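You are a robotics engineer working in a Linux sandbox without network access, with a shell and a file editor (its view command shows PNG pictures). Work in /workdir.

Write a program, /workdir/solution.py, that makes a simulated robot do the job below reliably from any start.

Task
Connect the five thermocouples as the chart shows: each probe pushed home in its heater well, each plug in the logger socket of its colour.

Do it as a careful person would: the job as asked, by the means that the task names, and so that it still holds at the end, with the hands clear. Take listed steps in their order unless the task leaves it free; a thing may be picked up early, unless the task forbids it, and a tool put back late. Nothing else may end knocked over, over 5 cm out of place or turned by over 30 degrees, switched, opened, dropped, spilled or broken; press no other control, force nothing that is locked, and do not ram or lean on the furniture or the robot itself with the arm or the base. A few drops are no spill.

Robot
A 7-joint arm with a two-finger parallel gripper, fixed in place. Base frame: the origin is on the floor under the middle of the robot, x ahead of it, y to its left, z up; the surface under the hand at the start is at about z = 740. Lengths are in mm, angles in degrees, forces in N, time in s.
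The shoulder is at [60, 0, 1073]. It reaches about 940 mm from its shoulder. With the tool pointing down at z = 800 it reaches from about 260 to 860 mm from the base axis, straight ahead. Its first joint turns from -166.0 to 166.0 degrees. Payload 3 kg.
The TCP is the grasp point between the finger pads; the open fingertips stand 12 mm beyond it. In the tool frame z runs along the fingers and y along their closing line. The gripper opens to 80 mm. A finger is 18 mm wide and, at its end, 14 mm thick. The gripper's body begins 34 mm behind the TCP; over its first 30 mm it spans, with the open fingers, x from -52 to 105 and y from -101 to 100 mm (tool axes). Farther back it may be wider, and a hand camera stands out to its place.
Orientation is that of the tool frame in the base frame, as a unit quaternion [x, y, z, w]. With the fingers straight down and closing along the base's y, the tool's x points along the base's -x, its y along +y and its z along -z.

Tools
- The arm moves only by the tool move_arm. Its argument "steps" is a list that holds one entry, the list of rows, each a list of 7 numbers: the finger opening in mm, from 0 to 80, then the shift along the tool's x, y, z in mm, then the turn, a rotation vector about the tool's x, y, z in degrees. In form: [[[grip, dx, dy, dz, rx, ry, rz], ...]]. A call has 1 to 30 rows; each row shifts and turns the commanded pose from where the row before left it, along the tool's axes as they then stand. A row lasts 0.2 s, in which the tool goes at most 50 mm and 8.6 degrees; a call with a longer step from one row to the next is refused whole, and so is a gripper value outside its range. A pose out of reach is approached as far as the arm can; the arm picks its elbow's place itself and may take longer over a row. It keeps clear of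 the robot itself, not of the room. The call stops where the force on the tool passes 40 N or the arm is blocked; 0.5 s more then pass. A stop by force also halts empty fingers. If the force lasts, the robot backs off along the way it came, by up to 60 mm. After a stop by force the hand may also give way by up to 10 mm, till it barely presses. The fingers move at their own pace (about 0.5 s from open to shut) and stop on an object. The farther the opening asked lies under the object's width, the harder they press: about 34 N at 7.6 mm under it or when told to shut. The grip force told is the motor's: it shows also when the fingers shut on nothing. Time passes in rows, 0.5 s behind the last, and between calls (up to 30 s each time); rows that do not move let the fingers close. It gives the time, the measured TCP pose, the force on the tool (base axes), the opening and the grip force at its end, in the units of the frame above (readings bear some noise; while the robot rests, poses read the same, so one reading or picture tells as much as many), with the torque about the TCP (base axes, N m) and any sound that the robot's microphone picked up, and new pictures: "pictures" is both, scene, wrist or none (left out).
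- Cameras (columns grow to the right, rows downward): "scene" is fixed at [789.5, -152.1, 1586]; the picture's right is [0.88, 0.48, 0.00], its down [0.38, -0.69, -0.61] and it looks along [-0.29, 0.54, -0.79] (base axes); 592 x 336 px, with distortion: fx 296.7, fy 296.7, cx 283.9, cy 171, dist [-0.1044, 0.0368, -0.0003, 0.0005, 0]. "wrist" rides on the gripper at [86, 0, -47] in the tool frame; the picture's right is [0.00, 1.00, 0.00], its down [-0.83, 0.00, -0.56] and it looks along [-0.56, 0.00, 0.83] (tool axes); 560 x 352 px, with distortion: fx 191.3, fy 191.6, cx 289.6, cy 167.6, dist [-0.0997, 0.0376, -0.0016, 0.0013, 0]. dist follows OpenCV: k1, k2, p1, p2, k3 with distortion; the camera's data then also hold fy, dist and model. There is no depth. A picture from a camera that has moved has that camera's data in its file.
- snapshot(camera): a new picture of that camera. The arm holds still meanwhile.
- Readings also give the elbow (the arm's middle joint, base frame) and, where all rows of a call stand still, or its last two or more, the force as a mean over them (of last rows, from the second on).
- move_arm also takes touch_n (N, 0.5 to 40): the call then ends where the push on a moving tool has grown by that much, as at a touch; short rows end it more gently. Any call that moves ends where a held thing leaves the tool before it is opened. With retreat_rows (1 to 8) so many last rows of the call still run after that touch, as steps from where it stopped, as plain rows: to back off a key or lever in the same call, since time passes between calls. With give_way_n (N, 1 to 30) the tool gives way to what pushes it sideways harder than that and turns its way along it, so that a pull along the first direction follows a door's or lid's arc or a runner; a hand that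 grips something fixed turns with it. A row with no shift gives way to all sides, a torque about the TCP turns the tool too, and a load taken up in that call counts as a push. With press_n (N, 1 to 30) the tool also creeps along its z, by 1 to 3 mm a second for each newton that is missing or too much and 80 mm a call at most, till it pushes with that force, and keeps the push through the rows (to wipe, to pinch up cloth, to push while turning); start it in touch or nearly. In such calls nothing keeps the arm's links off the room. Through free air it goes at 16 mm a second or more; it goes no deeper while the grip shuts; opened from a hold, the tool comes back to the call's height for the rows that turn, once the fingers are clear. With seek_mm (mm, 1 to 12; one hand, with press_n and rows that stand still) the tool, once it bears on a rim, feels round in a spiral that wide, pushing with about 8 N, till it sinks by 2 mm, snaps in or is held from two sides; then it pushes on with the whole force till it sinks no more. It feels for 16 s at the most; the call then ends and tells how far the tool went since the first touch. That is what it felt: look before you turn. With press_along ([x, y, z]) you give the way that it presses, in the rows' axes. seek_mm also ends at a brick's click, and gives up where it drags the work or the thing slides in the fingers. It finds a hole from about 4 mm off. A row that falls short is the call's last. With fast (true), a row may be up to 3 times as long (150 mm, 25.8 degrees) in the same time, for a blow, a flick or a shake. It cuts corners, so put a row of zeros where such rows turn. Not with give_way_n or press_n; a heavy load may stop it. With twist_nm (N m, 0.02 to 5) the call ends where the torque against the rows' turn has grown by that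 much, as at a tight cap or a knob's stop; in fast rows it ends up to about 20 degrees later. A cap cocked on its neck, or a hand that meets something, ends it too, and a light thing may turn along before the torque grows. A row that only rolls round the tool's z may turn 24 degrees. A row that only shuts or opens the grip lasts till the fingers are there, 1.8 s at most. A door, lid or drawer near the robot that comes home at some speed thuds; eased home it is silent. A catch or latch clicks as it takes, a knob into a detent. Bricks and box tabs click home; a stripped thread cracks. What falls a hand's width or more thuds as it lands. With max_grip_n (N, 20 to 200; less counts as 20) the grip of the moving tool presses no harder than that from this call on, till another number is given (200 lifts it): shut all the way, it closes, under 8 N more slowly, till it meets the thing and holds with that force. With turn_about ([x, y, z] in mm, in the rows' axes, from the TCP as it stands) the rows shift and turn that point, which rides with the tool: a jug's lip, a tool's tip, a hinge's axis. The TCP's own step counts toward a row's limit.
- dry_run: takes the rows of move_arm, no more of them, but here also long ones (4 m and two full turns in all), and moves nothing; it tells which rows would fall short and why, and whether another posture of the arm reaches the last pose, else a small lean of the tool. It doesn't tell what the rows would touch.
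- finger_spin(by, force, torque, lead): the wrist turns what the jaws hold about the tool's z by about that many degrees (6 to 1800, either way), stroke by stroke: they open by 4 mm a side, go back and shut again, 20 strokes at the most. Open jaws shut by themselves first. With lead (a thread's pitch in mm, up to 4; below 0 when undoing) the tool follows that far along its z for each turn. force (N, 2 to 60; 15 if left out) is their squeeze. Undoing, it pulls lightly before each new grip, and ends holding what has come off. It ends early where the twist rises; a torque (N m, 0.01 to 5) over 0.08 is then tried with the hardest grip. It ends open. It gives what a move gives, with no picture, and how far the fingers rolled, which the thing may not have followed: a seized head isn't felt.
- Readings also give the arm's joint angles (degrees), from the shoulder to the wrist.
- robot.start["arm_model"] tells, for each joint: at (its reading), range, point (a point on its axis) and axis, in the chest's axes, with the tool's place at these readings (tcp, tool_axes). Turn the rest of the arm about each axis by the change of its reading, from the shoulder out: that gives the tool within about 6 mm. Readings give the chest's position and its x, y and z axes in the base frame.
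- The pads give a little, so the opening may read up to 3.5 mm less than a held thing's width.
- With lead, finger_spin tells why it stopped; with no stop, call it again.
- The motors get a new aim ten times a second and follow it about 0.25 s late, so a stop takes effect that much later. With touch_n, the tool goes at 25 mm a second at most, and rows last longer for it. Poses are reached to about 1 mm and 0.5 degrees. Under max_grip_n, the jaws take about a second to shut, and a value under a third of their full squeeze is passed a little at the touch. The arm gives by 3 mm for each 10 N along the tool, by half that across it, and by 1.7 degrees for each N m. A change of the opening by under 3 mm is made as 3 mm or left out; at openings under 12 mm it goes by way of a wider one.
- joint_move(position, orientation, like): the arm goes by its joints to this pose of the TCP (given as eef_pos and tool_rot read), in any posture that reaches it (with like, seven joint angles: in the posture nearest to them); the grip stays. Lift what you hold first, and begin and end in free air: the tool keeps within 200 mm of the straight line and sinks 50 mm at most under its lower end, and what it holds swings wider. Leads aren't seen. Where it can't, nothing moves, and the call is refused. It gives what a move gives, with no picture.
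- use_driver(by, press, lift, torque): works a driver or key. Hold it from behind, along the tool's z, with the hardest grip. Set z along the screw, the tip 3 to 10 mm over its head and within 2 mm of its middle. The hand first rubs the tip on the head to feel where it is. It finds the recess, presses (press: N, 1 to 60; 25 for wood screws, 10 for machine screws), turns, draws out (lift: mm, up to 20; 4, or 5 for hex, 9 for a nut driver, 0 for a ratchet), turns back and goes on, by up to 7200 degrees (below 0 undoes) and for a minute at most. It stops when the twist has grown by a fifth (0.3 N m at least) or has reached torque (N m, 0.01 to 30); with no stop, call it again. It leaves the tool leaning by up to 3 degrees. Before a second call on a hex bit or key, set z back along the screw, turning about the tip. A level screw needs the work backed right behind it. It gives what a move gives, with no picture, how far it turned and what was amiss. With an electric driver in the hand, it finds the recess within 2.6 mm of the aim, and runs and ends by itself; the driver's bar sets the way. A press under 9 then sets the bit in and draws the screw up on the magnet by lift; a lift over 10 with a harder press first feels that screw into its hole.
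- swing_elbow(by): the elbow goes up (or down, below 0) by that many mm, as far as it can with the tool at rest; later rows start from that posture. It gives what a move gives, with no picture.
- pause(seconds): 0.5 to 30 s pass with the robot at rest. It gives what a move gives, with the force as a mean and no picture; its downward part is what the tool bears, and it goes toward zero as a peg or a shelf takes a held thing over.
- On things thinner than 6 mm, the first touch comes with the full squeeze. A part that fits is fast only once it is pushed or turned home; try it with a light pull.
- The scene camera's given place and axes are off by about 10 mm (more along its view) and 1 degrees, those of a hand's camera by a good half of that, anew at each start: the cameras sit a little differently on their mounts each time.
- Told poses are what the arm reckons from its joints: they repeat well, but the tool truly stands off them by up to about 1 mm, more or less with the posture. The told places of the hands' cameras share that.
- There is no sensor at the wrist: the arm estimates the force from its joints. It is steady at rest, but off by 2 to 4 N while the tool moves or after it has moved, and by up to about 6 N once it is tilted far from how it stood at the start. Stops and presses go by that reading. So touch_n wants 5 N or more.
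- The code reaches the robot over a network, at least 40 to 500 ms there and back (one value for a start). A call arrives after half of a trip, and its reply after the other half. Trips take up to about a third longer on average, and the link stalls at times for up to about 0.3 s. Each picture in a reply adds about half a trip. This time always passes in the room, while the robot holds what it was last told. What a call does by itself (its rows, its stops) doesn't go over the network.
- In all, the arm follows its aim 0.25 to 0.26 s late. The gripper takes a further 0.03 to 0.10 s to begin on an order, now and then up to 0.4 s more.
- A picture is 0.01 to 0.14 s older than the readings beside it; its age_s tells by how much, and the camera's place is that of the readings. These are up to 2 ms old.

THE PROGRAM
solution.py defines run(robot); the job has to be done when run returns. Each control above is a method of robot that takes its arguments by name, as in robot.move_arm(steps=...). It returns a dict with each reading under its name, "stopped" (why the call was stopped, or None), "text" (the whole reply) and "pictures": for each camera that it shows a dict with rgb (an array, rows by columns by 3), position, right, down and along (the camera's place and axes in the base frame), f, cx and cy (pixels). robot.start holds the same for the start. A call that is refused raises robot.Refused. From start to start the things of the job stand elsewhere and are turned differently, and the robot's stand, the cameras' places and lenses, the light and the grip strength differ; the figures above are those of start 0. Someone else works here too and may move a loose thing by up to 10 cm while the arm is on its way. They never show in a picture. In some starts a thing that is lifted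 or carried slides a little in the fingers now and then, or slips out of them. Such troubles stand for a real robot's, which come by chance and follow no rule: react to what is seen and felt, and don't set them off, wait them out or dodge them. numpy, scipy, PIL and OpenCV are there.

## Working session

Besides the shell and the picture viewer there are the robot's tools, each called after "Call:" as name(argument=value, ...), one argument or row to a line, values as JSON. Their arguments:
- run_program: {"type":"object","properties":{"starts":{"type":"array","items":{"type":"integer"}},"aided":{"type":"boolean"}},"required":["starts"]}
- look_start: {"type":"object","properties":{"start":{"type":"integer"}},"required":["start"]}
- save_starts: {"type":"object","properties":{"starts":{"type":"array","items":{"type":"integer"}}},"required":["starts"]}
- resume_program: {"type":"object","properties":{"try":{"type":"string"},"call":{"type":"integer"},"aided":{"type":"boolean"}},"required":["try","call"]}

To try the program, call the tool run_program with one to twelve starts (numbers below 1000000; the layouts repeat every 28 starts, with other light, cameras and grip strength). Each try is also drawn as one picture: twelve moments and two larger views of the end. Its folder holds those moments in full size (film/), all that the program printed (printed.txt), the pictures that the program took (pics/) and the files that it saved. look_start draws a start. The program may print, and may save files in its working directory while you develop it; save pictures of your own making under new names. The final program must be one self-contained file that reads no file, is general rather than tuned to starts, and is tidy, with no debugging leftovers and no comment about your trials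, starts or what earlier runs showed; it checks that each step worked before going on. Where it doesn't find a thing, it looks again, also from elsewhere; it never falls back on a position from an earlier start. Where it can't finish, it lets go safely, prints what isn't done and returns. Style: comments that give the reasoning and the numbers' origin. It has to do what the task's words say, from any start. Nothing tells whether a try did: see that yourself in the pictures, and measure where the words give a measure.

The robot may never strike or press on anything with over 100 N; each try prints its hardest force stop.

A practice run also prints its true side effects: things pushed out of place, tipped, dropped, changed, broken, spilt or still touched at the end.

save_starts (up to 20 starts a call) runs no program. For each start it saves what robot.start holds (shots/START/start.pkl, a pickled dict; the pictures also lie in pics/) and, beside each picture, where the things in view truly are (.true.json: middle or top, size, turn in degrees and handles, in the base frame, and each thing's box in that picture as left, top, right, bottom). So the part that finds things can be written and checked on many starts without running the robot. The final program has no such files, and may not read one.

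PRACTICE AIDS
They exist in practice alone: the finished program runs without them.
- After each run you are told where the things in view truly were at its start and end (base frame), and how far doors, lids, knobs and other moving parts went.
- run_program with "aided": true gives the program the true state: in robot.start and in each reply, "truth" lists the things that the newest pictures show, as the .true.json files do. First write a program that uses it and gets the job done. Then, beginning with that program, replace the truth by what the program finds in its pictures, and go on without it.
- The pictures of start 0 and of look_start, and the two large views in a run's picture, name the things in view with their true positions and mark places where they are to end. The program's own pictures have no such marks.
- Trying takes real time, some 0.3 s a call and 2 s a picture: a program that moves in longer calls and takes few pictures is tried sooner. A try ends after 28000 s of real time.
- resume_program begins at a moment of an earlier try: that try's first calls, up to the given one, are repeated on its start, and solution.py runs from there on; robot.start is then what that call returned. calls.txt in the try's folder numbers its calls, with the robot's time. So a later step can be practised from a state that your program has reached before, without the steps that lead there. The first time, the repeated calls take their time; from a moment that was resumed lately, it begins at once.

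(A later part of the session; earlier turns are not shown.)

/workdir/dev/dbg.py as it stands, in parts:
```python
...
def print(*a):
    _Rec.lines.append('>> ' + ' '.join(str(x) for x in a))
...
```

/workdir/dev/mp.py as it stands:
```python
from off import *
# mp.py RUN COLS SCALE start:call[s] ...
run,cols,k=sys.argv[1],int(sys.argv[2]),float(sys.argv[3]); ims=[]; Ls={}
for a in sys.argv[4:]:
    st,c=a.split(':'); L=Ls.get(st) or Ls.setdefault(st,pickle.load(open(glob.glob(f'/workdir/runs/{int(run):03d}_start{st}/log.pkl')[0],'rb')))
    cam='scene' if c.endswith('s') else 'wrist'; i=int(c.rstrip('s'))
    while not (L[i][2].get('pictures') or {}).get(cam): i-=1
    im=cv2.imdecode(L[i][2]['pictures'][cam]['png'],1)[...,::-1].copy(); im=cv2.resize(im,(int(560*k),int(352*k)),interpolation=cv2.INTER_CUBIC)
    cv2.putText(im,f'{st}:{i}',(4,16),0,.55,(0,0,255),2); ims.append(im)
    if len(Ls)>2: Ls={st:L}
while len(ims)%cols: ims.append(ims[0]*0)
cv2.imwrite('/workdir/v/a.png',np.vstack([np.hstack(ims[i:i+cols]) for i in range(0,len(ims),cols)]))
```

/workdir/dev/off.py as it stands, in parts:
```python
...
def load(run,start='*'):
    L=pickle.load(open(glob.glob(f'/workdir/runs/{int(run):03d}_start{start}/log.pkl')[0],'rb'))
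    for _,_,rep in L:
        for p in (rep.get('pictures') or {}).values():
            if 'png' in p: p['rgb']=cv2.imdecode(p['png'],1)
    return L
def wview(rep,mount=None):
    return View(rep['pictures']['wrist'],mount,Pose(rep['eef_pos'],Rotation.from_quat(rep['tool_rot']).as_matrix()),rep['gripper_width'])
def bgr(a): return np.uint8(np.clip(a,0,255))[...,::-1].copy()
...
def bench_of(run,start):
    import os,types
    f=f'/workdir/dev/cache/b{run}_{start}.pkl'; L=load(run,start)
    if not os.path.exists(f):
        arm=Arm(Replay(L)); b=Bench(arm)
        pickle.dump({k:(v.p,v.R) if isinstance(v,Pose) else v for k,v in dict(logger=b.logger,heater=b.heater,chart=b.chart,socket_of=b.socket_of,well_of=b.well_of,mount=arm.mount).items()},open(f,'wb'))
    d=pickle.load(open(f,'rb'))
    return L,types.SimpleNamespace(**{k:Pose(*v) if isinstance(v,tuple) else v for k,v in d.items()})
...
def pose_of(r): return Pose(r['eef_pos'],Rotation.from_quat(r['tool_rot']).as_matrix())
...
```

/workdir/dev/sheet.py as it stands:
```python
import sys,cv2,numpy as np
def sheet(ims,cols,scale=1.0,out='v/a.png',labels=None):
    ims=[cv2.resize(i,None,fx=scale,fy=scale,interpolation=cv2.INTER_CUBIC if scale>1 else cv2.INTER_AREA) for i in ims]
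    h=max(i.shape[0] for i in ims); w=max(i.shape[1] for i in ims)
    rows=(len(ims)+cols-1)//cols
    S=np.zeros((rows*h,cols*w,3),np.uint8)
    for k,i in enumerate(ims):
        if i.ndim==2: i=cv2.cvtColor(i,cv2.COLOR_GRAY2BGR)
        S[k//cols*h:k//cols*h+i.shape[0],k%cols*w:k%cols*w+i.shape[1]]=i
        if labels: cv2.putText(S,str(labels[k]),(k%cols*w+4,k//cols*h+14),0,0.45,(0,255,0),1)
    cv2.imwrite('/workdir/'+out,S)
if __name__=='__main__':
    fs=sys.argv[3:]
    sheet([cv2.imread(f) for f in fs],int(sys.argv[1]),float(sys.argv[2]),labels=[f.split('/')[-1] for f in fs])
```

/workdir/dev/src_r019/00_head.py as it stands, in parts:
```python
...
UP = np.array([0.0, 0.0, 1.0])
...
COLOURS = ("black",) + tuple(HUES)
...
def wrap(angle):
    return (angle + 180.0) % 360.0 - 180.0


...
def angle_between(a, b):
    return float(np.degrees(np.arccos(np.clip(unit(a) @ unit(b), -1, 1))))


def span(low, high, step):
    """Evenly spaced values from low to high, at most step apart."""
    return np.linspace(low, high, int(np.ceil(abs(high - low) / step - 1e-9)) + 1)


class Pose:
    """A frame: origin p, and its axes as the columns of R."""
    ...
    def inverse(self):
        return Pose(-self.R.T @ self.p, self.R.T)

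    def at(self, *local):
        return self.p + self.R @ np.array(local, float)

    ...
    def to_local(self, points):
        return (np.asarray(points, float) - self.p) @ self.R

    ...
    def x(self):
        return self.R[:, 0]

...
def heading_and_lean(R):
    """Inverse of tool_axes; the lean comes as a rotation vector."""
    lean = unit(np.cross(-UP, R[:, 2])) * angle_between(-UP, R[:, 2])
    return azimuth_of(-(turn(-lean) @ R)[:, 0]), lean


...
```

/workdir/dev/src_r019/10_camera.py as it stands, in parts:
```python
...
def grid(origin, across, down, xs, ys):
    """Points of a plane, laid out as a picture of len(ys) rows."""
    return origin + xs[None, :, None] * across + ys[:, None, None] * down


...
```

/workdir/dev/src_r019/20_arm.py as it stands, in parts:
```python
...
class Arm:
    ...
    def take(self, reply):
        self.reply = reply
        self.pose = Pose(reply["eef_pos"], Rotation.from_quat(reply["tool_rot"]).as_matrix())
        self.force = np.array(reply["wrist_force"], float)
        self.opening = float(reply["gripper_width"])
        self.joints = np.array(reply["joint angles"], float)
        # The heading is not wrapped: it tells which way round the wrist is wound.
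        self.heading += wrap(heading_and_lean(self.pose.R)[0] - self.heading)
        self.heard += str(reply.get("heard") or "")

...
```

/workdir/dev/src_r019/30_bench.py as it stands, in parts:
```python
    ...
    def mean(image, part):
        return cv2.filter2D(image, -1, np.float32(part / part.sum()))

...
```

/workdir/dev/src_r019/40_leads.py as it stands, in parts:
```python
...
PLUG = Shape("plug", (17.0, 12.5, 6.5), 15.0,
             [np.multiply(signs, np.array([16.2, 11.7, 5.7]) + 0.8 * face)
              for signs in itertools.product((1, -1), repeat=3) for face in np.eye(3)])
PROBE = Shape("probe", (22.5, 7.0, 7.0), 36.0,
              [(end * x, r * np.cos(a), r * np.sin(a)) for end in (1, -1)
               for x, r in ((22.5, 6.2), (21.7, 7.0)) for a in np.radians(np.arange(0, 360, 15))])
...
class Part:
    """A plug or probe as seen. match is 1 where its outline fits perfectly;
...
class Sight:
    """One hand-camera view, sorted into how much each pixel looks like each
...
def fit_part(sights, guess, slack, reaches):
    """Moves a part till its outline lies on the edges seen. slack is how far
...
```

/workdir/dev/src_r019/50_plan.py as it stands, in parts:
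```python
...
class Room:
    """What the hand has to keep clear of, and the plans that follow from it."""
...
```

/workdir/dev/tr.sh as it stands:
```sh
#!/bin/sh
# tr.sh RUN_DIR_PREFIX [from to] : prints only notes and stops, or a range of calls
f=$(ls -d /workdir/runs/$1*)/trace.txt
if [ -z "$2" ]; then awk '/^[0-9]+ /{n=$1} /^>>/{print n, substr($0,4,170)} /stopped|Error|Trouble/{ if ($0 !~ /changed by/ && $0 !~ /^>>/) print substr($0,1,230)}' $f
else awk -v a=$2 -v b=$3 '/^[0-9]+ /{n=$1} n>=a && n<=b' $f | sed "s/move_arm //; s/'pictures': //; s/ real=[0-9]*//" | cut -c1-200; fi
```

```bash
cd /workdir/dev && cat > t24.py <<'E'
from off import *
# where the probes truly are after each step: t24.py run:start ...
for a in sys.argv[1:]:
    run,st=map(int,a.split(':')); L,b=bench_of(run,st); fr=b.logger
    marks={}; c=0; cur='start'
    for l in open(glob.glob(f'/workdir/runs/{run:03d}_start{st}/trace.txt')[0]):
        if l[0].isdigit(): c=int(l.split()[0])
        if l.startswith('>> =='): w=l.split(); marks[c]=cur; cur=w[2][:3]+'-'+w[3][:2]
    pos={}; shown={}; out=[]
    for i,(_,_,rep) in enumerate(L):
        col=None; n=0
        for t in rep.get('truth') or []:
            if 'lead' in t['name']: col=t['name'][:3]; n=0
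            elif 'plug' in t['name']:
                n+=1
                if n>1: col=None
            elif 'probe' in t['name'] and col:
                pos[col]=fr.to_local(t['centre']); shown.setdefault(col,pos[col]); col=None
        if i in marks:
            ch=[f"{k.upper() if k!=marks[i][:3] else k}({shown[k][0]:.0f},{shown[k][1]:.0f}>{p[0]:.0f},{p[1]:.0f})" for k,p in sorted(pos.items()) if p[2]<60 and np.linalg.norm(p-shown[k])>15]
            if ch: out.append(marks[i]+': '+' '.join(ch))
            shown.update({k:p for k,p in pos.items() if np.linalg.norm(p-shown[k])>15})
    print(a,' | '.join(out))
E
python3 t24.py 19:4 19:8 19:9 19:13 19:15 19:16 19:18 19:19 19:24 19:25 18:0 18:1 18:2 18:3 18:6 18:7
```

```text
19:4 ora-pl: BLU(64,425>47,418) ora(51,328>32,307) | blu-pl: ORA(32,307>53,254) | blu-pl: blu(47,418>-6,305) ORA(53,254>-11,215) | yel-pl: PUR(-34,-240>-23,-181) yel(160,-357>44,-268) | yel-pr: yel(44,-268>-92,-252) | blu-pr: ORA(-11,215>-51,160) | ora-pr: ora(-51,160>-119,260) | pur-pr: pur(-23,-181>-88,-227) | bla-pr: bla(168,235>152,283)
19:8 pur-pl: pur(165,-257>83,-242) | ora-pl: BLA(-13,231>-1,215) ora(73,336>44,300) | blu-pl: BLA(-1,215>-2,199) blu(214,286>147,308) ORA(44,300>34,229) | yel-pl: yel(20,-321>-9,-285)
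19:9 pur-pl: pur(47,-240>-29,-172) | ora-pl: BLA(-43,165>-27,123) ora(207,326>98,249) | blu-pl: blu(46,437>6,372) | yel-pl: PUR(-29,-172>-16,-132) yel(207,-271>98,-236) | yel-pr: yel(98,-236>-99,-250) | ora-pr: ora(98,249>-46,207) | ora-pr: ora(-46,207>-86,230) | pur-pr: pur(-16,-132>-46,-180) | bla-pr: bla(-27,123>-65,142)
19:13 ora-pl: ora(67,332>25,273) | blu-pl: blu(51,436>6,365) | yel-pl: yel(56,-341>22,-295) | bla-pr: bla(140,226>153,258)
19:15 yel-pl: PUR(150,-247>-29,-149) yel(24,-330>2,-290) | ora-pl: ora(139,248>61,219) | blu-pl: blu(39,446>-3,366) | pur-pr: pur(-29,-149>-109,-172) | pur-pr: pur(-109,-172>-121,-246) | ora-pr: ora(61,219>-91,249) | bla-pr: bla(-20,201>-28,242)
19:16 ora-pl: BLA(7,242>4,157) ora(229,315>95,245) | blu-pl: blu(37,448>-6,374) | yel-pl: yel(211,-277>147,-279) | yel-pl: PUR(43,-227>-44,-268) yel(147,-279>122,-281) | yel-pl: PUR(-44,-268>-9,-157) yel(122,-281>79,-256) | yel-pr: PUR(-9,-157>-7,-138) yel(79,-256>-89,-252) | ora-pr: ora(95,245>-74,273) | bla-pr: bla(4,157>-46,179)
19:18 blu-pl: blu(212,283>179,264) | blu-pl: blu(179,264>164,258) | pur-pl: YEL(80,-321>62,-315) | yel-pl: yel(62,-315>27,-286) | ora-pl: BLA(-0,250>4,231) ora(122,357>30,281) | ora-pr: ora(30,281>-91,249) | yel-pr: PUR(95,-217>92,-200) | pur-pr: pur(92,-200>82,-273) | blu-pr: blu(164,258>143,289) | bla-pr: bla(4,231>-50,271)
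19:19 ora-pl: BLA(6,226>11,207) ora(164,300>91,280) | blu-pl: BLA(11,207>10,191) blu(96,409>56,354) ORA(91,280>60,255) | blu-pl: blu(56,354>44,335) | yel-pl: yel(27,-356>-8,-301) | blu-pr: ORA(60,255>72,241) | ora-pr: ora(72,241>-79,272) | bla-pr: bla(10,191>-22,198)
19:24 ora-pl: BLA(-2,230>-16,124) ora(144,307>87,260) | blu-pl: blu(73,416>38,364) | yel-pl: PUR(-11,-222>0,-157) yel(208,-322>90,-250) | yel-pr: yel(90,-250>-73,-273) | ora-pr: ora(87,260>-90,251) | pur-pr: pur(0,-157>-87,-166)
19:25 ora-pl: ora(18,301>37,303) | blu-pl: blu(79,431>11,316) ORA(37,303>-8,219) | yel-pl: yel(112,-340>50,-270) | yel-pr: yel(50,-270>-48,-183) | blu-pr: blu(11,316>-38,346) | blu-pr: ORA(-8,219>9,195) | ora-pr: ora(9,195>-69,238) | ora-pr: ora(-69,238>-108,242) | ora-pr: ora(-108,242>-78,253)
18:0 ora-pl: ora(-12,339>-34,295) | blu-pl: blu(62,439>24,394) | yel-pl: yel(75,-352>19,-273) | pur-pr: pur(115,-232>99,-284) | bla-pr: bla(8,235>-27,265)
18:1 ora-pl: BLA(-9,209>-5,157) ora(180,318>83,250) | blu-pl: blu(87,415>45,361) | yel-pl: yel(4,-351>-30,-290) | ora-pr: ora(83,250>-75,273) | bla-pr: bla(-5,157>-66,143)
18:2 pur-pl: pur(145,-233>96,-219) | pur-pl: pur(96,-219>73,-213) | pur-pl: pur(73,-213>-0,-178) | ora-pl: ora(136,317>75,273) | blu-pl: blu(43,444>1,372) | yel-pl: yel(127,-325>58,-263) | yel-pr: yel(58,-263>-92,-250) | ora-pr: ora(75,273>-77,273) | pur-pr: pur(-0,-178>-48,-248) | bla-pr: bla(73,226>74,261)
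18:3 ora-pl: ora(-23,339>-43,296) | blu-pl: blu(213,289>61,332) ORA(-43,296>-36,275) | yel-pl: yel(112,-357>40,-287) | yel-pr: yel(40,-287>-73,-271) | blu-pr: ORA(-36,275>-29,116) | ora-pr: ora(-29,116>-79,121) | ora-pr: ora(-79,121>-117,131) | pur-pr: pur(37,-233>33,-286) | bla-pr: bla(-6,211>-22,244)
18:6 ora-pl: BLA(-4,233>-4,135) ora(179,254>113,223) | blu-pl: blu(192,418>96,340) | yel-pl: yel(202,-309>96,-262) | yel-pr: yel(96,-262>-89,-229) | ora-pr: ora(113,223>-47,208) | ora-pr: ora(-47,208>-90,229) | pur-pr: pur(69,-221>71,-284)
18:7 pur-pl: YEL(51,-357>13,-342) | ora-pl: ora(63,329>34,292) | blu-pl: BLA(94,227>77,221) blu(237,338>113,343) ORA(34,292>42,262) | yel-pl: yel(13,-342>-18,-303) | yel-pr: PUR(25,-227>32,-200) | blu-pr: ORA(42,262>51,250) | ora-pr: BLA(77,221>28,191) ora(51,250>-97,274) | ora-pr: BLA(28,191>34,172) | pur-pr: pur(32,-200>-6,-264) | bla-pr: bla(34,172>-22,264) | bla-pr: bla(-22,264>-57,290)
```

```bash
cd /workdir/runs && for d in 018* 019*; do awk -v d=$d '/^[0-9]+ /{n=$1} /^>> ==/{if(c>1)print s; s=d" "n" "$3" "$4":"; c=0} /^>> entered/{c++; s=s" "$3"/"$4"="$5} END{if(c>1)print s}' $d/trace.txt; done | sed 's/\/0=/=/g' | cut -c1-260; echo; for d in 018* 019*; do awk '/^>> ==/{k=$4} /^>> entered 0 0/{printf "%s%s ", substr(k,2,1), $5}' $d/trace.txt; done | fold -w 220
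```

```text
018_start1 249 black probe: 0=-0.6 2=-0.5 -2=13.4
018_start3 89 orange plug: 0=1.9 2=1.2 -2=1.4 4=0.5 -4=0.5 6=0.5 -6=0.3 1/1.7=6.2
018_start3 263 orange probe: 0=-0.6 2=-0.6 -2=18.9
018_start4 136 yellow plug: 0=3.5 2=2.2 -2=6.3
018_start8 181 purple probe: 0=0.4 2=0.6 -2=10.4 4=-1.1 -4=-1.4 6=-1.3 -6=-1.3 1/1.7=14.0
018_start8 242 orange plug: 0=2.5 2=1.4 -2=5.2
018_start8 269 orange plug: 0=-0.4 2=-0.8 -2=-0.0 4=-0.6 -4=0.0 6=-0.7 -6=-0.7 1/1.7=-0.6 1/-1.7=-0.3 -1/1.7=-0.4 -1/-1.7=-0.3 8=-0.8 -8=-0.5 10=-3.8 -10=-0.5
019_start16 92 blue plug: 0=6.2 0=7.1
019_start16 150 yellow plug: 0=2.5 2=2.4 -2=6.0
019_start18 55 blue plug: 0=3.8 2=2.3 -2=6.1
019_start19 90 blue plug: 0=3.7 2=1.1 -2=4.1 4=0.7 -4=0.4 6=0.6 -6=0.6 1/1.7=3.7 1/-1.7=0.8 -1/1.7=4.4 -1/-1.7=1.0 8=0.7 -8=0.9 10=0.7 -10=0.9
019_start19 152 blue plug: 0=0.6 2=0.6 -2=0.9 4=0.9 -4=3.5 6=1.0 -6=3.8 1/1.7=1.1 1/-1.7=1.4 -1/1.7=1.5 -1/-1.7=1.3 8=1.3 -8=1.2 10=1.6 -10=1.2
019_start25 306 purple probe: 0=-0.4 2=-0.3 -2=-0.5 4=-0.3 -4=-0.2 6=-0.2 -6=7.4 1/1.7=-0.5 1/-1.7=-0.5 -1/1.7=-0.3 -1/-1.7=-0.4 8=-0.6 -8=6.2 10=-0.3 -10=-0.1
019_start8 133 yellow plug: 0=3.2 2=1.6 -2=6.7

l8.6 l6.5 l6.4 l7.2 l7.5 r18.8 r20.2 r19.6 r19.5 r20.0 l8.0 l5.4 l8.2 l7.7 l7.2 r20.1 r20.5 r20.5 r19.6 r-0.6 l8.4 l6.0 l6.5 l7.2 l7.1 r19.8 r20.1 r20.5 r19.5 r20.1 l7.8 l9.1 l1.9 l8.6 l7.6 r17.2 r20.0 r-0.6 r20.2 r19.9 
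r19.7 r20.2 l6.9 l6.3 l8.0 l7.2 l3.5 r18.9 r20.3 r19.7 r20.1 l8.5 l7.6 l7.2 l7.9 l7.6 r19.9 r20.4 r20.6 r20.3 l8.5 l7.6 l7.7 l9.1 l8.2 r19.9 r19.9 r20.4 r19.5 r20.7 l5.2 l6.2 l7.5 l6.0 r18.2 r0.4 l2.5 l-0.4 l7.6 r11.2 r1
9.6 l8.5 l5.6 l7.9 l5.8 l7.5 r21.4 r19.8 r19.2 r19.1 r20.2 l6.7 l6.9 l7.8 l7.5 l7.4 r19.6 r20.0 r20.0 r19.4 r19.7 l6.6 l7.6 l5.4 l6.2 l7.1 l2.5 l8.3 r19.1 r20.7 r20.4 r20.5 l6.8 l3.8 l7.7 l5.7 l7.9 l7.7 r20.0 r19.4 r19.6
 r19.5 r19.5 l7.7 l8.9 l7.4 l3.7 l0.6 l8.4 l7.0 r19.5 r19.8 r19.0 r20.8 r19.1 l6.0 l7.8 l7.6 l8.5 l8.1 r20.1 r19.8 r19.9 r20.1 l8.0 l5.8 l7.8 l6.7 l6.4 r19.6 r18.5 r20.7 r-0.4 l6.9 l6.4 l7.4 l8.1 l8.2 r19.5 r20.5 r20.6 r
19.6 r20.2 l5.8 l7.7 l7.3 l8.0 l3.2 r19.2 l8.0 l8.5 l7.4 l7.7 l8.7 r19.3 r20.0 r20.3 r20.3 r19.7 
```

```bash
cd /workdir/dev && ./tr.sh 019_start25 306 362 | grep -v "^[0-9]* n=[12] " | cut -c1-170 | head -50; ./tr.sh 019_start16 150 170 | cut -c1-170
```

```text
306 n=6 {'wrist'} t=800.8 p=[664.2, 365.3, 943.0] F=[-0.4, -0.1, 1.1] w=79.7 q=[14, 37, 21, 86, -14, 59, -5]  
>> == purple probe [ 106. -241.    7.] -7 0.93 free 200.0 T[1 1 0] y-52.0 t90
307 dry every row is in reach
308 joint_move n=0 {'position': [713.9434273721794, 344.35931183858406, 970.0], 'orientation': [0.8496921684279027, 0.3627349025191297, 0.35195402000504145, -0.1502497161
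309 n=6 {'both'} t=808.5 p=[714.2, 343.7, 810.1] F=[0.0, -1.2, -0.1] w=29.9 q=[51, 51, -25, 93, 113, 23, 71]  
>> hover 0.91 [-0.7 -0.1 -0.1] 0.1
310 n=4 {} t=810.1 p=[713.1, 344.0, 773.8] F=[0.4, 1.0, -1.2] w=29.9 q=[51, 56, -25, 90, 118, 24, 67]  
311 n=8 {'touch_n': 9} t=812.3 p=[713.4, 344.3, 755.9] F=[0.6, -2.0, 1.3] w=29.9 q=[50, 58, -25, 89, 119, 24, 66]  
313 n=7 {'both'} t=815.3 p=[713.1, 343.8, 810.1] F=[-1.7, 0.5, -2.5] w=12.8 q=[51, 51, -25, 93, 113, 23, 71]  
>> held T[ 1  0 -1] y-42.0 t90
314 n=20 {'touch_n': 14.0} t=825.5 p=[572.6, 462.5, 910.7] F=[0.9, -2.1, 1.0] w=12.6 q=[70, 40, -35, 92, 26, 56, 38]  
315 n=17 {'both', 'touch_n': 14.0} t=831.9 p=[496.7, 527.1, 910.9] F=[0.7, -0.9, -1.5] w=12.6 q=[53, 31, 2, 121, 28, -19, -20]  
>> held T[ 1  0 -1] y134.0 t6
316 n=5 {'both', 'touch_n': 14.0} t=834.6 p=[530.9, 561.5, 904.3] F=[0.0, -2.3, -1.0] w=12.6 q=[56, 37, -1, 110, 29, -14, -20]  
318 n=19 {'touch_n': 8} t=838.0 p=[531.8, 561.2, 891.2] F=[2.2, -2.3, 0.7] w=12.6 q=[54, 39, 0, 109, 27, -15, -20]  stopped in row 9: the force on the tool changed by as 
>> entered 0 0 -0.4 [-0.7 -3.2 -0.1]
321 n=19 {'touch_n': 8} t=841.9 p=[530.0, 559.8, 891.2] F=[-0.6, 0.6, 0.2] w=12.6 q=[55, 39, 0, 109, 28, -15, -19]  stopped in row 9: the force on the tool changed by as 
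>> entered 2 0 -0.3 [-0.2  0.8 -0. ]
324 n=19 {'touch_n': 8} t=845.6 p=[532.6, 563.6, 891.3] F=[2.0, -0.5, 0.6] w=12.6 q=[54, 39, 0, 109, 27, -15, -19]  stopped in row 8: the force on the tool changed by as 
>> entered -2 0 -0.5 [-0.6 -1.8  1.1]
327 n=19 {'touch_n': 8} t=849.9 p=[529.6, 558.4, 891.2] F=[-0.1, -2.9, 1.4] w=12.6 q=[55, 39, 0, 110, 28, -15, -19]  stopped in row 9: the force on the tool changed by as
>> entered 4 0 -0.3 [-1.4 -2.  -2.1]
330 n=19 {'touch_n': 8} t=854.0 p=[534.6, 564.8, 891.1] F=[-1.1, -1.7, 0.5] w=12.6 q=[56, 40, -1, 108, 28, -14, -19]  stopped in row 9: the force on the tool changed by a
>> entered -4 0 -0.2 [-0.5 -0.4 -2. ]
332 n=3 {'touch_n': 9} t=856.0 p=[527.4, 557.2, 896.0] F=[1.7, 1.4, -2.2] w=12.6 q=[53, 38, 1, 111, 27, -16, -19]  
333 n=19 {'touch_n': 8} t=858.2 p=[527.4, 557.9, 891.1] F=[0.3, -1.4, -0.9] w=12.6 q=[55, 38, 0, 110, 28, -15, -19]  stopped in row 8: the force on the tool changed by as
>> entered 6 0 -0.2 [ 0.9 -1.2 -0.8]
335 n=3 {'touch_n': 9} t=860.1 p=[536.3, 565.6, 896.0] F=[-1.4, -2.0, -0.7] w=12.6 q=[55, 39, 0, 108, 27, -14, -19]  
336 n=19 {'touch_n': 8} t=863.5 p=[535.7, 566.1, 883.4] F=[-0.6, -2.2, 1.3] w=12.6 q=[55, 41, 0, 107, 27, -15, -19]  stopped in row 14: the force on the tool changed by a
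>> entered -6 0 7.4 [-1.3 -1.1 -2. ]
338 n=3 {'touch_n': 9} t=865.5 p=[530.2, 562.3, 900.1] F=[-0.2, -0.3, 0.1] w=12.6 q=[55, 38, 0, 110, 27, -15, -19]  
339 n=22 {'touch_n': 8} t=868.1 p=[529.5, 561.5, 891.3] F=[-0.7, -3.4, 0.1] w=12.6 q=[55, 39, 0, 109, 27, -15, -19]  stopped in row 10: the force on the tool changed by a
>> entered 1 1.7 -0.5 [-0.1 -1.9 -2.9]
342 n=19 {'touch_n': 8} t=871.8 p=[531.9, 559.4, 891.3] F=[-0.5, -0.8, 1.0] w=12.6 q=[55, 39, 0, 109, 27, -15, -19]  stopped in row 8: the force on the tool changed by as
>> entered 1 -1.7 -0.5 [-1.  -0.2 -0.9]
345 n=19 {'touch_n': 8} t=875.5 p=[531.1, 564.3, 891.1] F=[-1.0, -0.7, 2.3] w=12.4 q=[55, 39, 0, 109, 27, -14, -18]  stopped in row 8: the force on the tool changed by as
>> entered -1 1.7 -0.3 [-2.3  0.2 -1.2]
348 n=19 {'touch_n': 8} t=879.2 p=[533.9, 560.8, 891.2] F=[1.0, -0.9, 1.8] w=12.4 q=[54, 39, 0, 109, 26, -15, -19]  stopped in row 8: the force on the tool changed by as 
>> entered -1 -1.7 -0.4 [-1.8 -1.3  0.1]
351 n=18 {'touch_n': 8} t=883.3 p=[525.9, 556.0, 891.4] F=[0.5, -1.1, -0.4] w=12.4 q=[54, 38, 0, 111, 26, -16, -18]  stopped in row 8: the force on the tool changed by as
>> entered 8 0 -0.6 [ 0.4 -1.1 -0.4]
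353 n=4 {'touch_n': 9} t=885.5 p=[537.6, 567.2, 895.0] F=[-0.7, -1.9, -1.6] w=12.4 q=[56, 40, -1, 107, 27, -14, -18]  
354 n=18 {'touch_n': 8} t=888.4 p=[536.7, 566.5, 884.6] F=[0.6, -1.0, 1.2] w=12.4 q=[54, 41, 0, 107, 26, -15, -18]  stopped in row 11: the force on the tool changed by as
>> entered -8 0 6.2 [-1.2 -1.1 -0.3]
356 n=5 {'touch_n': 9} t=890.8 p=[525.1, 555.0, 899.9] F=[0.0, -0.4, -0.7] w=12.4 q=[55, 37, 0, 112, 26, -15, -18]  
357 n=22 {'touch_n': 8} t=893.6 p=[524.9, 555.1, 891.1] F=[-2.5, -0.7, 0.8] w=12.4 q=[55, 38, 0, 111, 26, -16, -18]  stopped in row 11: the force on the tool changed by a
>> entered 10 0 -0.3 [-0.8  1.3 -2.3]
359 n=4 {'touch_n': 9} t=895.8 p=[538.7, 569.2, 896.2] F=[-0.2, -3.4, -0.2] w=12.4 q=[57, 40, -2, 107, 27, -13, -18]  
360 n=19 {'touch_n': 8} t=898.3 p=[539.0, 567.9, 890.9] F=[0.3, -1.3, -2.1] w=12.4 q=[55, 40, 0, 107, 26, -14, -18]  stopped in row 10: the force on the tool changed by a
>> entered -10 0 -0.1 [ 2.1 -1.1 -0.7]
150 n=6 {'wrist'} t=416.0 p=[744.5, 165.8, 942.9] F=[1.4, -1.2, 1.0] w=79.9 q=[18, 34, -6, 87, 4, 57, -33]  
>> == yellow plug [  40. -347.    6.] -22 0.81 free 200.0 T[-1 -1  2] y-66.0 t80
151 dry every row is in reach
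152 n=9 {'both'} t=425.8 p=[815.4, 156.0, 808.3] F=[0.9, -0.3, 0.0] w=39.2 q=[16, 61, -7, 61, 8, 57, -14]  
>> hover 0.72 [-0.1 -0.9  0. ] 1.2
153 n=4 {} t=427.4 p=[815.5, 155.0, 771.4] F=[2.0, -0.6, 0.5] w=39.2 q=[15, 65, -7, 59, 8, 55, -15]  
154 n=8 {'touch_n': 9} t=429.6 p=[815.4, 155.6, 754.1] F=[1.3, -1.7, 0.9] w=39.2 q=[15, 67, -7, 57, 7, 54, -15]  
155 n=1 {'both'} t=430.7 p=[815.5, 155.8, 754.2] F=[1.0, -2.1, 0.6] w=24.2 q=[15, 67, -7, 57, 7, 54, -15]  
156 n=7 {'both'} t=432.8 p=[815.5, 156.1, 808.6] F=[1.0, -0.1, -0.4] w=24.2 q=[16, 61, -7, 61, 7, 57, -15]  
>> held T[0 0 2] y-66.0 t80
157 n=30 {'both', 'touch_n': 14.0} t=454.9 p=[437.3, 401.1, 783.0] F=[-0.2, 1.2, 0.2] w=24.2 q=[48, 29, -1, 125, 1, 24, 0]  
>> held T[0 0 1] y-45.0 t83
158 n=1 {'both', 'touch_n': 14.0} t=455.9 p=[442.3, 405.6, 783.8] F=[-0.4, -0.6, 1.1] w=24.2 q=[47, 30, -1, 124, 1, 25, 0]  
159 n=2 {'touch_n': 9} t=457.0 p=[448.6, 411.7, 783.7] F=[0.6, -1.9, -1.8] w=24.2 q=[47, 31, 0, 122, 1, 26, 0]  
160 n=10 {'touch_n': 8} t=459.4 p=[453.8, 417.2, 783.6] F=[-0.1, -1.2, 1.2] w=24.2 q=[47, 32, -1, 120, 1, 27, 1]  stopped in row 9: the force on the tool changed by as mu
>> entered 0 0 2.5 [-0.9 -0.8  1.2]
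161 n=1 {} t=460.2 p=[451.0, 414.8, 783.8] F=[1.9, -1.5, 1.8] w=24.2 q=[47, 31, -1, 121, 1, 26, 1]  
162 n=1 {'touch_n': 9} t=461.0 p=[448.7, 411.8, 782.0] F=[1.9, 0.3, 0.2] w=24.2 q=[47, 31, -1, 122, 0, 26, 0]  
163 n=10 {'touch_n': 8} t=463.4 p=[453.7, 417.2, 780.8] F=[0.9, -0.6, -0.3] w=24.2 q=[47, 32, 0, 120, 1, 27, 0]  stopped in row 9: the force on the tool changed by as muc
>> entered 2 0 2.4 [ 0.2 -1.1 -0.3]
164 n=1 {} t=464.2 p=[450.9, 414.7, 781.6] F=[0.6, -0.4, -0.3] w=24.2 q=[47, 32, 0, 121, 1, 26, 0]  
165 n=2 {'touch_n': 9} t=465.2 p=[448.7, 411.4, 785.1] F=[1.2, -0.3, 0.7] w=24.2 q=[47, 31, 0, 122, 1, 26, 0]  
166 n=10 {'touch_n': 8} t=468.2 p=[456.1, 419.7, 786.0] F=[0.4, -1.7, -0.7] w=24.2 q=[47, 32, 0, 120, 0, 27, 0]  stopped in row 10: the force on the tool changed by as mu
>> entered -2 0 6.0 [-0.9 -1.5 -0.7]
167 n=17 {'both', 'touch_n': 22} t=470.4 p=[458.3, 421.7, 785.1] F=[1.0, -0.7, 0.8] w=24.2 q=[47, 32, 0, 119, 0, 27, 0]  stopped in row 8: the force on the tool changed b
>> pushed 6.1 [ 0.2 -1.2  0.8] 
168 n=15 {'both', 'touch_n': 35} t=473.1 p=[458.4, 421.8, 785.0] F=[-1.8, -2.9, 1.4] w=24.2 q=[47, 33, 0, 118, 0, 28, 0]  stopped in row 10: the force on the tool changed
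>> pushed 6.0 [-3.3 -0.8  1.4] 
169 n=6 {} t=475.1 p=[442.7, 406.8, 783.4] F=[1.5, -1.9, 0.3] w=24.2 q=[47, 30, -1, 124, 0, 25, 1]  
>> yellow plug: it does not go in
170 n=29 {'both', 'touch_n': 14.0} t=496.8 p=[814.2, 154.4, 783.9] F=[2.2, 2.0, 0.3] w=24.2 q=[15, 63, -5, 61, 6, 55, -15]  
```

```bash
cd /workdir/dev && cat > t25.py <<'E'
from off import *
# collects the pictures of held parts with the truth: cache/held.pkl
import os
out=[]
for d in sorted(glob.glob('/workdir/runs/01[3489]_start*')):
    run,st=int(d.split('/')[-1][:3]),int(d.split('start')[1])
    try: L,b=bench_of(run,st)
    except Exception as e: print(d,'skip',repr(e)[:50]); continue
    c=0
    for l in open(d+'/trace.txt'):
        if l[0].isdigit(): c=int(l.split()[0])
        if l.startswith('>> =='): w=l.split(); k=(w[2],w[3])
        if l.startswith('>> held'):
            r=L[c][2]
            if not (r.get('pictures') or {}).get('wrist'): continue
            T=[t for t in r.get('truth') or [] if k[1] in t['name']]
            if not T: continue
            t=min(T,key=lambda t:np.linalg.norm(np.array(t['centre'])-r['eef_pos']))
            if np.linalg.norm(np.array(t['centre'])-r['eef_pos'])>35: continue
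            rr={q:r[q] for q in ('eef_pos','tool_rot','gripper_width')}; rr['pictures']={'wrist':{q:v for q,v in r['pictures']['wrist'].items() if q!='rgb'}}
            out.append((run,st,c,k,t,rr))
pickle.dump(out,open('cache/held.pkl','wb')); print(len(out))
E
python3 t25.py; rm -f ../v/a.png; python3 mp.py 19 3 1 16:156 16:157 19:222 16:27 25:315 25:313
```

```text
904
```

View /workdir/v/a.png

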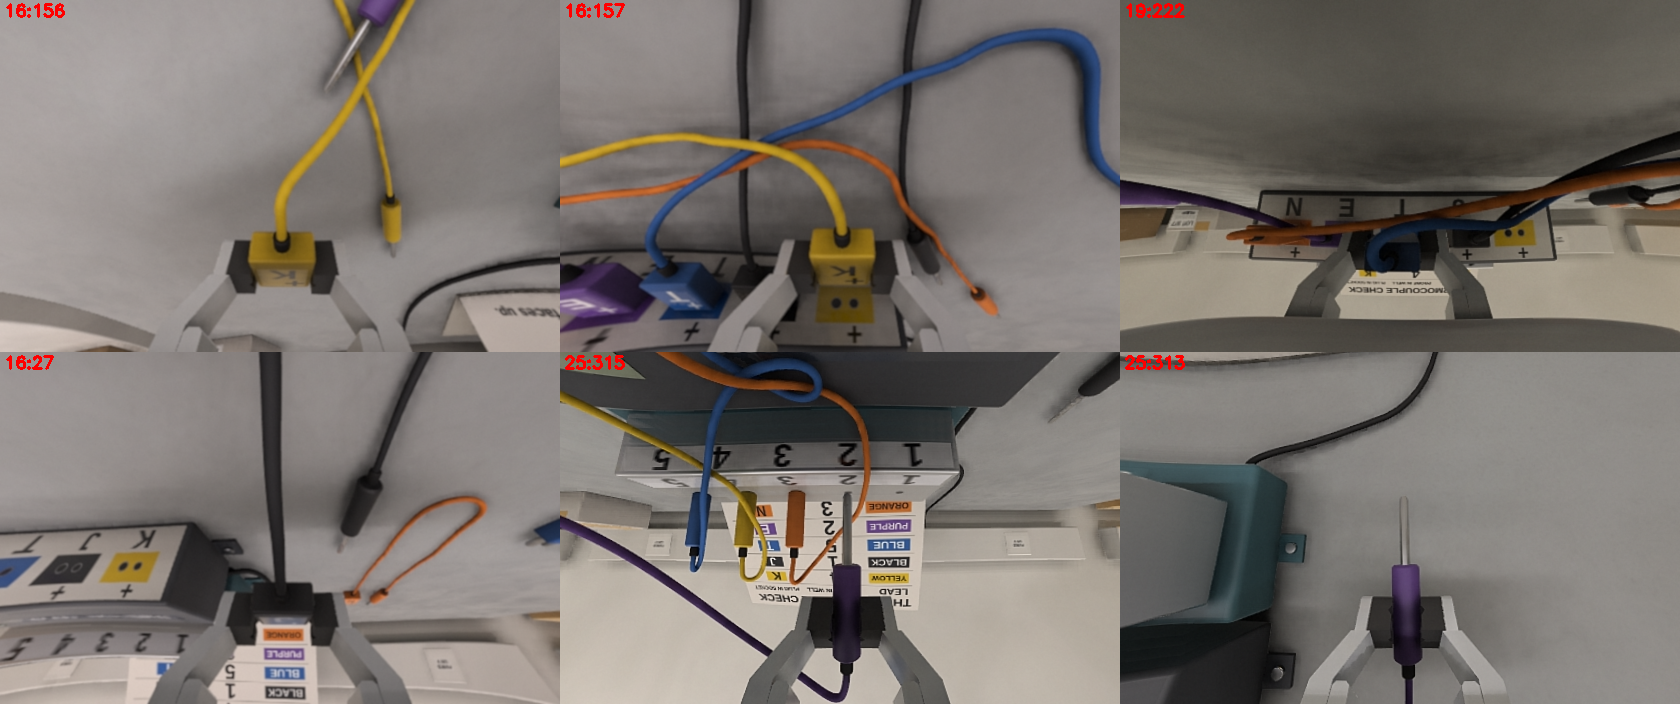

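```bash
cd /workdir/dev && cat > t26.py <<'E'
from off import *
import types
H=pickle.load(open('cache/held.pkl','rb')); res=[]
def bench(run,st):
    d=pickle.load(open(f'/workdir/dev/cache/b{run}_{st}.pkl','rb'))
    b=types.SimpleNamespace(**{k:Pose(*v) if isinstance(v,tuple) else v for k,v in d.items()}); b.grey=np.array([130.,130,130]); return b
B={}
for run,st,c,k,t,r in H:
    if k[1]!='plug' or run<14: continue
    b=B.get((run,st)) or B.setdefault((run,st),bench(run,st))
    p=r['pictures']['wrist']; p['rgb']=cv2.imdecode(p['png'],1); v=wview(r,b.mount); s=Sight(v,b); del p['rgb']
    T=v.tool
    if angle_between(T.z,-UP)>3: continue
    g=Part(k[0],PLUG,T@Pose([-1,0,7],np.diag([-1.,1,-1])))
    f=fit_part([s],g,(1,0.5,2,0.01,12,0.01),(12,6,3,2))
    rel=T.inverse()@f.pose
    pitch=np.degrees(np.arcsin(-f.pose.x[2]))
    tc=T.to_local(t['centre']); fc=T.to_local(f.pose.at(3.5,0,0))
    res.append((run,st,c,k[0],T.p[2]>795,90-t['tilt'],pitch,f.match,*(tc-fc)[[0,2]]))
pickle.dump(res,open('cache/pitch.pkl','wb'))
for col in COLOURS:
  for hi in (True,False):
    a=np.array([r[5:] for r in res if r[3]==col and r[4]==hi and r[5]<=1])
    print(col,hi,len(a),'pitch %.1f+-%.1f [%.1f %.1f] match %.2f dx %.1f dz %.1f+-%.1f'%(a[:,1].mean(),a[:,1].std(),a[:,1].min(),a[:,1].max(),a[:,2].mean(),a[:,3].mean(),a[:,4].mean(),a[:,4].std()))
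for r in res:
    if r[5]>=3: print(r[:6],np.round(r[6:],1))
E
python3 t26.py
```

```text
black True 22 pitch 0.3+-3.9 [-11.2 8.0] match 0.43 dx -0.7 dz 1.4+-2.8
black False 19 pitch -2.3+-5.1 [-16.2 4.9] match 0.38 dx -0.5 dz 0.3+-0.8
yellow True 21 pitch 1.7+-2.1 [-0.6 10.5] match 0.68 dx 0.2 dz -0.3+-0.6
yellow False 21 pitch -1.9+-3.8 [-12.6 5.6] match 0.40 dx 0.1 dz 0.0+-1.0
orange True 21 pitch 1.0+-0.5 [-0.1 2.2] match 0.68 dx 0.1 dz -0.3+-0.4
orange False 21 pitch -0.8+-1.7 [-3.3 2.6] match 0.40 dx 0.1 dz -0.0+-0.5
blue True 23 pitch 2.3+-2.1 [-0.6 11.0] match 0.54 dx 0.8 dz 0.0+-1.7
blue False 22 pitch -1.9+-3.3 [-11.2 3.4] match 0.39 dx -0.0 dz 0.2+-0.6
purple True 22 pitch 1.9+-0.8 [-0.5 3.9] match 0.56 dx 0.2 dz -0.5+-0.4
purple False 22 pitch -1.8+-3.0 [-12.3 2.0] match 0.40 dx 0.2 dz 0.2+-0.7
(18, 8, 248, 'orange', np.True_, 6) [ 6.   0.5  1.7 -0.8]
(18, 8, 249, 'orange', np.False_, 6) [ 8.3  0.3  2.2 -0.5]
(18, 8, 275, 'orange', np.True_, 9) [17.9  0.3  0.3 -5.3]
(18, 8, 276, 'orange', np.False_, 7) [16.6  0.2  0.8 -5.5]
(19, 15, 169, 'purple', np.True_, 6) [ 7.3  0.5  3.4 -1.4]
(19, 15, 170, 'purple', np.False_, 6) [ 4.7  0.4  4.1 -0.8]
(19, 16, 156, 'yellow', np.True_, 10) [ 9.5  0.5  0.6 -1.1]
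(19, 16, 157, 'yellow', np.False_, 7) [4.8 0.4 0.4 0.1]
(19, 16, 183, 'yellow', np.True_, 17) [11.   0.2 -1.8 -4.5]
(19, 18, 61, 'blue', np.True_, 6) [ 8.   0.4  0.1 -0.6]
(19, 18, 62, 'blue', np.False_, 6) [ 7.1  0.2  0.6 -1.1]
(19, 18, 88, 'blue', np.True_, 18) [23.2  0.3  1.6 -2.7]
```

```bash
cd /workdir/dev && ./tr.sh 019_start9 170 200 | sed 's/ q=\[[^]]*\]//; s/the force on the tool//' | cut -c1-170; rm -f ../v/a.png; python3 mp.py 19 3 1 9:177 9:182 9:183 9:187 9:198 9:200s
```

```text
170 n=6 {'both', 'touch_n': 14.0} t=499.2 p=[627.2, 397.8, 905.2] F=[-2.6, -2.2, -2.1] w=12.6  
171 n=2 {'touch_n': 9} t=500.2 p=[626.6, 397.7, 895.8] F=[-2.5, -1.9, -1.3] w=12.6  
172 n=19 {'touch_n': 8} t=504.6 p=[627.7, 397.6, 871.5] F=[-2.6, -1.4, 1.5] w=12.6  
>> entered 0 0 19.3 [-1.5  0.9 -2.8]
173 n=22 {'both', 'touch_n': 22} t=509.1 p=[627.2, 397.6, 858.4] F=[-2.5, -1.4, 4.5] w=12.6  stopped in row 19:  changed by as much as was ask
>> pushed 3.6 [-4.5  0.8 -2.8] 
174 n=13 {'both', 'touch_n': 35} t=512.6 p=[628.1, 397.7, 854.7] F=[-0.9, -1.2, 0.2] w=12.9 snap stopped in row 13:  passed its limit at 40 N (the
>> pushed 0.0 [-0.2 -0.2 -1.5] snap
175 n=1 {} t=513.7 p=[628.0, 397.7, 854.5] F=[-1.8, -1.5, -1.9] w=22.8  
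176 n=7 {'both'} t=515.7 p=[599.8, 370.1, 892.6] F=[-2.1, -2.4, -1.7] w=22.8  
>> out 2.8 T[-3 -1  0] y133.0 t1
177 n=10 {'both'} t=518.5 p=[633.7, 403.5, 924.4] F=[-0.3, -0.6, -1.1] w=25.9  
178 n=4 {} t=520.0 p=[633.3, 404.3, 886.4] F=[-0.7, -1.2, -0.9] w=25.9  
179 n=8 {'touch_n': 9} t=522.2 p=[631.8, 403.9, 869.1] F=[-1.4, -1.0, -0.3] w=25.9  
180 n=1 {'both'} t=523.3 p=[632.7, 403.2, 869.2] F=[0.7, -2.8, -0.3] w=13.6  
181 n=10 {'both'} t=526.0 p=[632.6, 403.6, 888.9] F=[-1.5, -0.7, -1.8] w=13.6 pop 
182 n=22 {'both', 'twist_nm': 1.0} t=531.1 p=[632.3, 403.6, 889.0] F=[1.6, -2.2, -0.8] w=13.6  
183 n=25 {'both', 'touch_n': 22} t=536.7 p=[633.0, 403.7, 869.1] F=[-0.7, -1.6, 2.8] w=13.6  stopped in row 25:  changed by as much as was ask
>> pushed -0.1 [-2.8 -0.6 -1.6] 
184 n=10 {'both', 'touch_n': 35} t=539.4 p=[633.2, 403.9, 868.4] F=[-4.8, -5.1, 23.9] w=13.6  
>> pushed -0.8 [-23.9  -0.2  -7. ] 
185 n=1 {} t=541.3 p=[633.0, 403.8, 868.8] F=[-1.2, -1.1, -1.0] w=23.4  
186 n=7 {'both'} t=543.3 p=[631.1, 402.7, 908.8] F=[-0.3, -0.6, -0.8] w=23.4  
187 n=24 {'both'} t=548.9 p=[606.1, 376.7, 890.0] F=[-2.2, -1.2, -1.1] w=23.4  
>> out 3.2 T[-3  0  0] y-125.0 t0
188 n=10 {'both'} t=551.7 p=[632.6, 404.0, 924.0] F=[-0.9, 0.2, -0.8] w=23.4  
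189 n=4 {} t=553.4 p=[632.9, 403.3, 886.5] F=[-1.5, -0.9, -0.7] w=23.4  
190 n=8 {'touch_n': 9} t=555.6 p=[632.8, 403.3, 869.1] F=[-0.9, 0.2, -0.2] w=23.4  
191 n=1 {'both'} t=556.6 p=[632.7, 403.3, 869.2] F=[-1.0, 0.1, -0.4] w=14.0  
192 n=10 {'both'} t=559.3 p=[633.2, 403.5, 889.7] F=[-1.1, -0.3, 0.1] w=14.0  
193 n=22 {'both', 'twist_nm': 1.0} t=564.5 p=[633.4, 403.4, 889.1] F=[-1.4, 0.2, -0.3] w=14.0  
194 n=25 {'both', 'touch_n': 22} t=570.3 p=[633.6, 403.8, 869.5] F=[-1.3, -1.1, 3.3] w=14.0  stopped in row 25:  changed by as much as was ask
>> pushed 0.3 [-3.3  0.1 -1.7] 
195 n=11 {'both', 'touch_n': 35} t=573.2 p=[633.7, 404.0, 868.0] F=[-2.6, -3.1, 23.1] w=14.0  
>> pushed -1.2 [-23.1  -0.3  -4. ] 
196 n=1 {} t=575.4 p=[633.4, 403.9, 869.0] F=[-0.4, -0.3, -1.3] w=22.8  
197 n=7 {'both'} t=577.4 p=[632.5, 402.3, 908.5] F=[-1.8, -0.3, -0.7] w=22.8  
198 n=24 {'both'} t=582.2 p=[623.2, 386.9, 906.2] F=[6.2, 4.5, -3.4] w=22.8  stopped in row 16:  passed its limit at 43 N (the
>> yellow probe: the hand was stopped in row 16:  passed its limit at 43 N (the readings are from after the stop); the commanded pose is now the measured one
199 n=1 {} t=583.1 p=[624.6, 387.7, 906.6] F=[3.3, 3.2, -2.2] w=22.8  
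200 n=7 {'both'} t=585.5 p=[629.0, 390.2, 920.8] F=[3.0, 2.1, -6.8] w=22.8  stopped in row 5:  passed its limit at 54 N (the 
```

View /workdir/v/a.png

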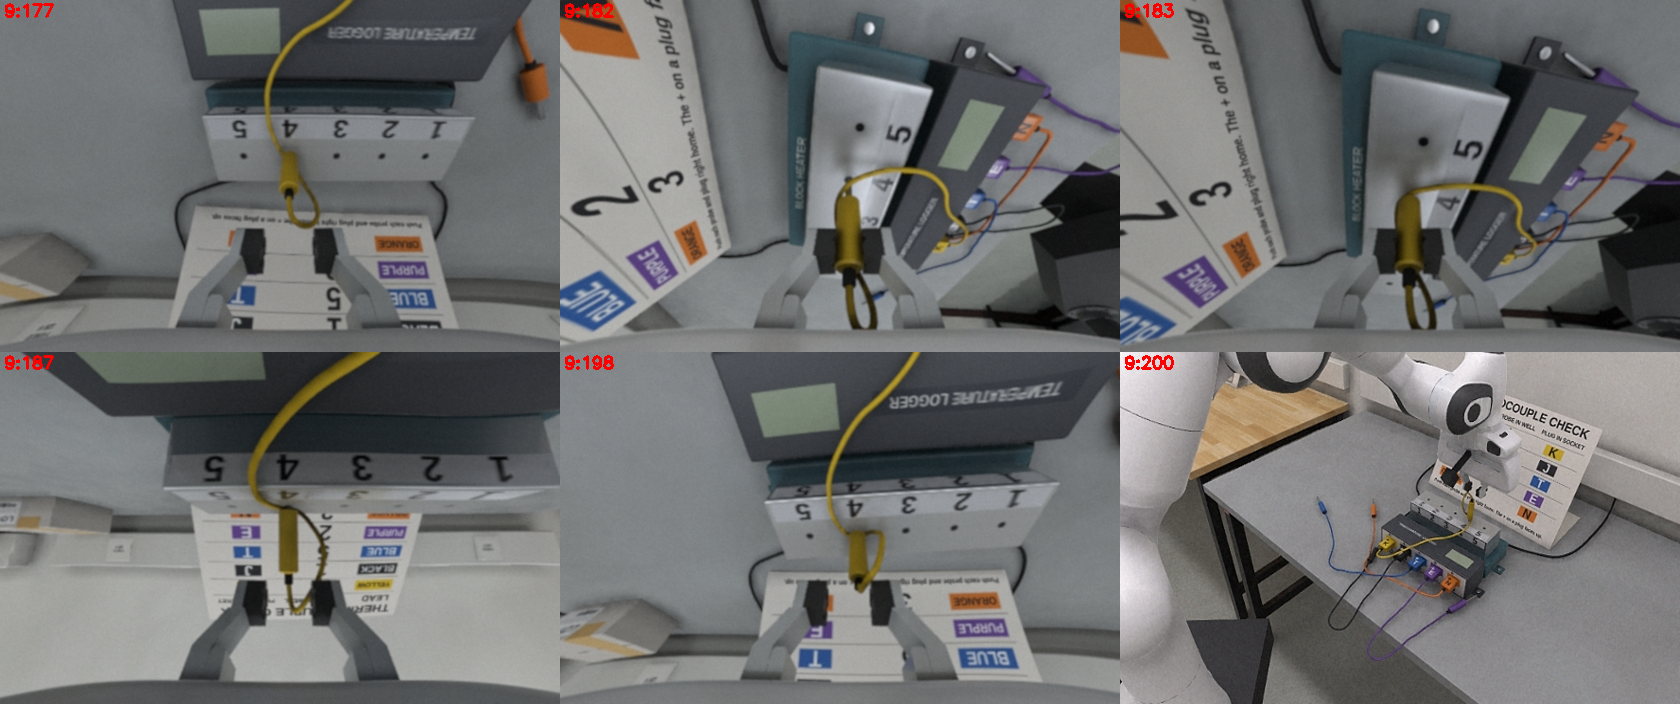

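```bash
cd /workdir/dev && cat > t27.py <<'E'
from off import *
# per probe insertion: azimuth, turn of the hand, result; keeps crops
out=[]
for d in sorted(glob.glob('/workdir/runs/%s_start*'%sys.argv[1])):
    run,st=int(d.split('/')[-1][:3]),int(d.split('start')[1]); L,b=bench_of(run,st); c=0; cur=None; done=[]
    for l in open(d+'/trace.txt'):
        if l[0].isdigit(): c=int(l.split()[0])
        w=l.replace('[',' ').replace(']',' ').split()
        if l.startswith('>> =='): cur=dict(col=w[2],u=float(w[4]),v=float(w[5]),az=int(w[7]),held=[]) if w[3]=='probe' else None
        if cur and l.startswith('>> held'): cur['held'].append(c)
        if cur and l.startswith('>> pushed'): cur.setdefault('push',[]).append(float(w[2]))
        if cur and l.startswith('>> out') and len(cur['held'])==2:
            a,e=cur['held']; H=[heading_and_lean(pose_of(L[i][2]).R)[0] for i in range(a,e+1) if 'eef_pos' in L[i][2]]
            q=[L[i][2]['joint angles'] for i in (a,e)]
            rough=(q[1][0]+q[1][2]*.5-q[1][6]-q[1][4])-(q[0][0]+q[0][2]*.5-q[0][6]-q[0][4]); t=rough+wrap(H[-1]-H[0]-rough)
            seat=Room(b).seat(cur['col'],PROBE)
            T=min((x for x in L[c][2]['truth'] if 'probe' in x['name']),key=lambda x:np.linalg.norm(x['centre']-seat.pose.p))
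            v=wview(L[c][2],b.mount); im=v.at(grid(seat.pose.p,-b.heater.y,-UP,span(-60,60,.75),span(-75,75,.75)))
            out.append((cur['col'],round(t),run,st,c,cur['az'],T['centre'][2],w[2],cur['push'],bgr(im*1.2),''.join(done))); done.append(cur['col'][:2]); cur=None
out.sort(key=lambda o:o[:4]); pickle.dump(out,open('cache/ins.pkl','wb'))
for col in COLOURS: print(col,' '.join(f"{o[1]}({o[5]}){'*PINCH %d:%d*'%o[2:4] if o[6]>838.5 else ''}" for o in out if o[0]==col))
sheet([o[9] for o in out],12,1,labels=[f"{o[2]}:{o[3]} {o[1]}{' P' if o[6]>838.5 else ''}" for o in out])
E
rm -f ../v/a.png; python3 t27.py '01[89]'
```

```text
black -204(24) -196(15) -196(16) -194(14) -194(15) -192(13) -191(11) -188(7) -186(6) -186(7) -180(0) 92(88) 136(44)*PINCH 19:18*
yellow -158(-22) -135(-45) -124(-64) -120(-60) -120(-60) -120(-60) -118(-62) -117(-63) -117(-63) -116(-64) -115(-64) -114(-66) -112(-69) -112(-68) -111(-61) -111(-68) -101(-79) -92(-88)*PINCH 19:9*
orange -194(14) -11(-168) 70(110) 74(106) 89(91) 101(79) 105(76) 109(72) 110(71)*PINCH 18:1* 110(62)*PINCH 19:13* 113(68) 116(64) 125(55) 125(55) 127(53)*PINCH 19:9* 130(50)
blue -200(20) 98(81) 114(66) 114(66) 114(66) 116(65) 117(64) 120(60) 121(59) 122(58) 122(66) 122(65) 122(57) 123(56) 123(49) 127(52)
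purple -177(-3) -170(-10) -166(-22) -160(-20) -159(-21) -154(-25) -153(-26) -145(-36) -122(-57) -117(-72) -110(-70) -93(-87) 178(-6) 181(-9) 187(-7)
```

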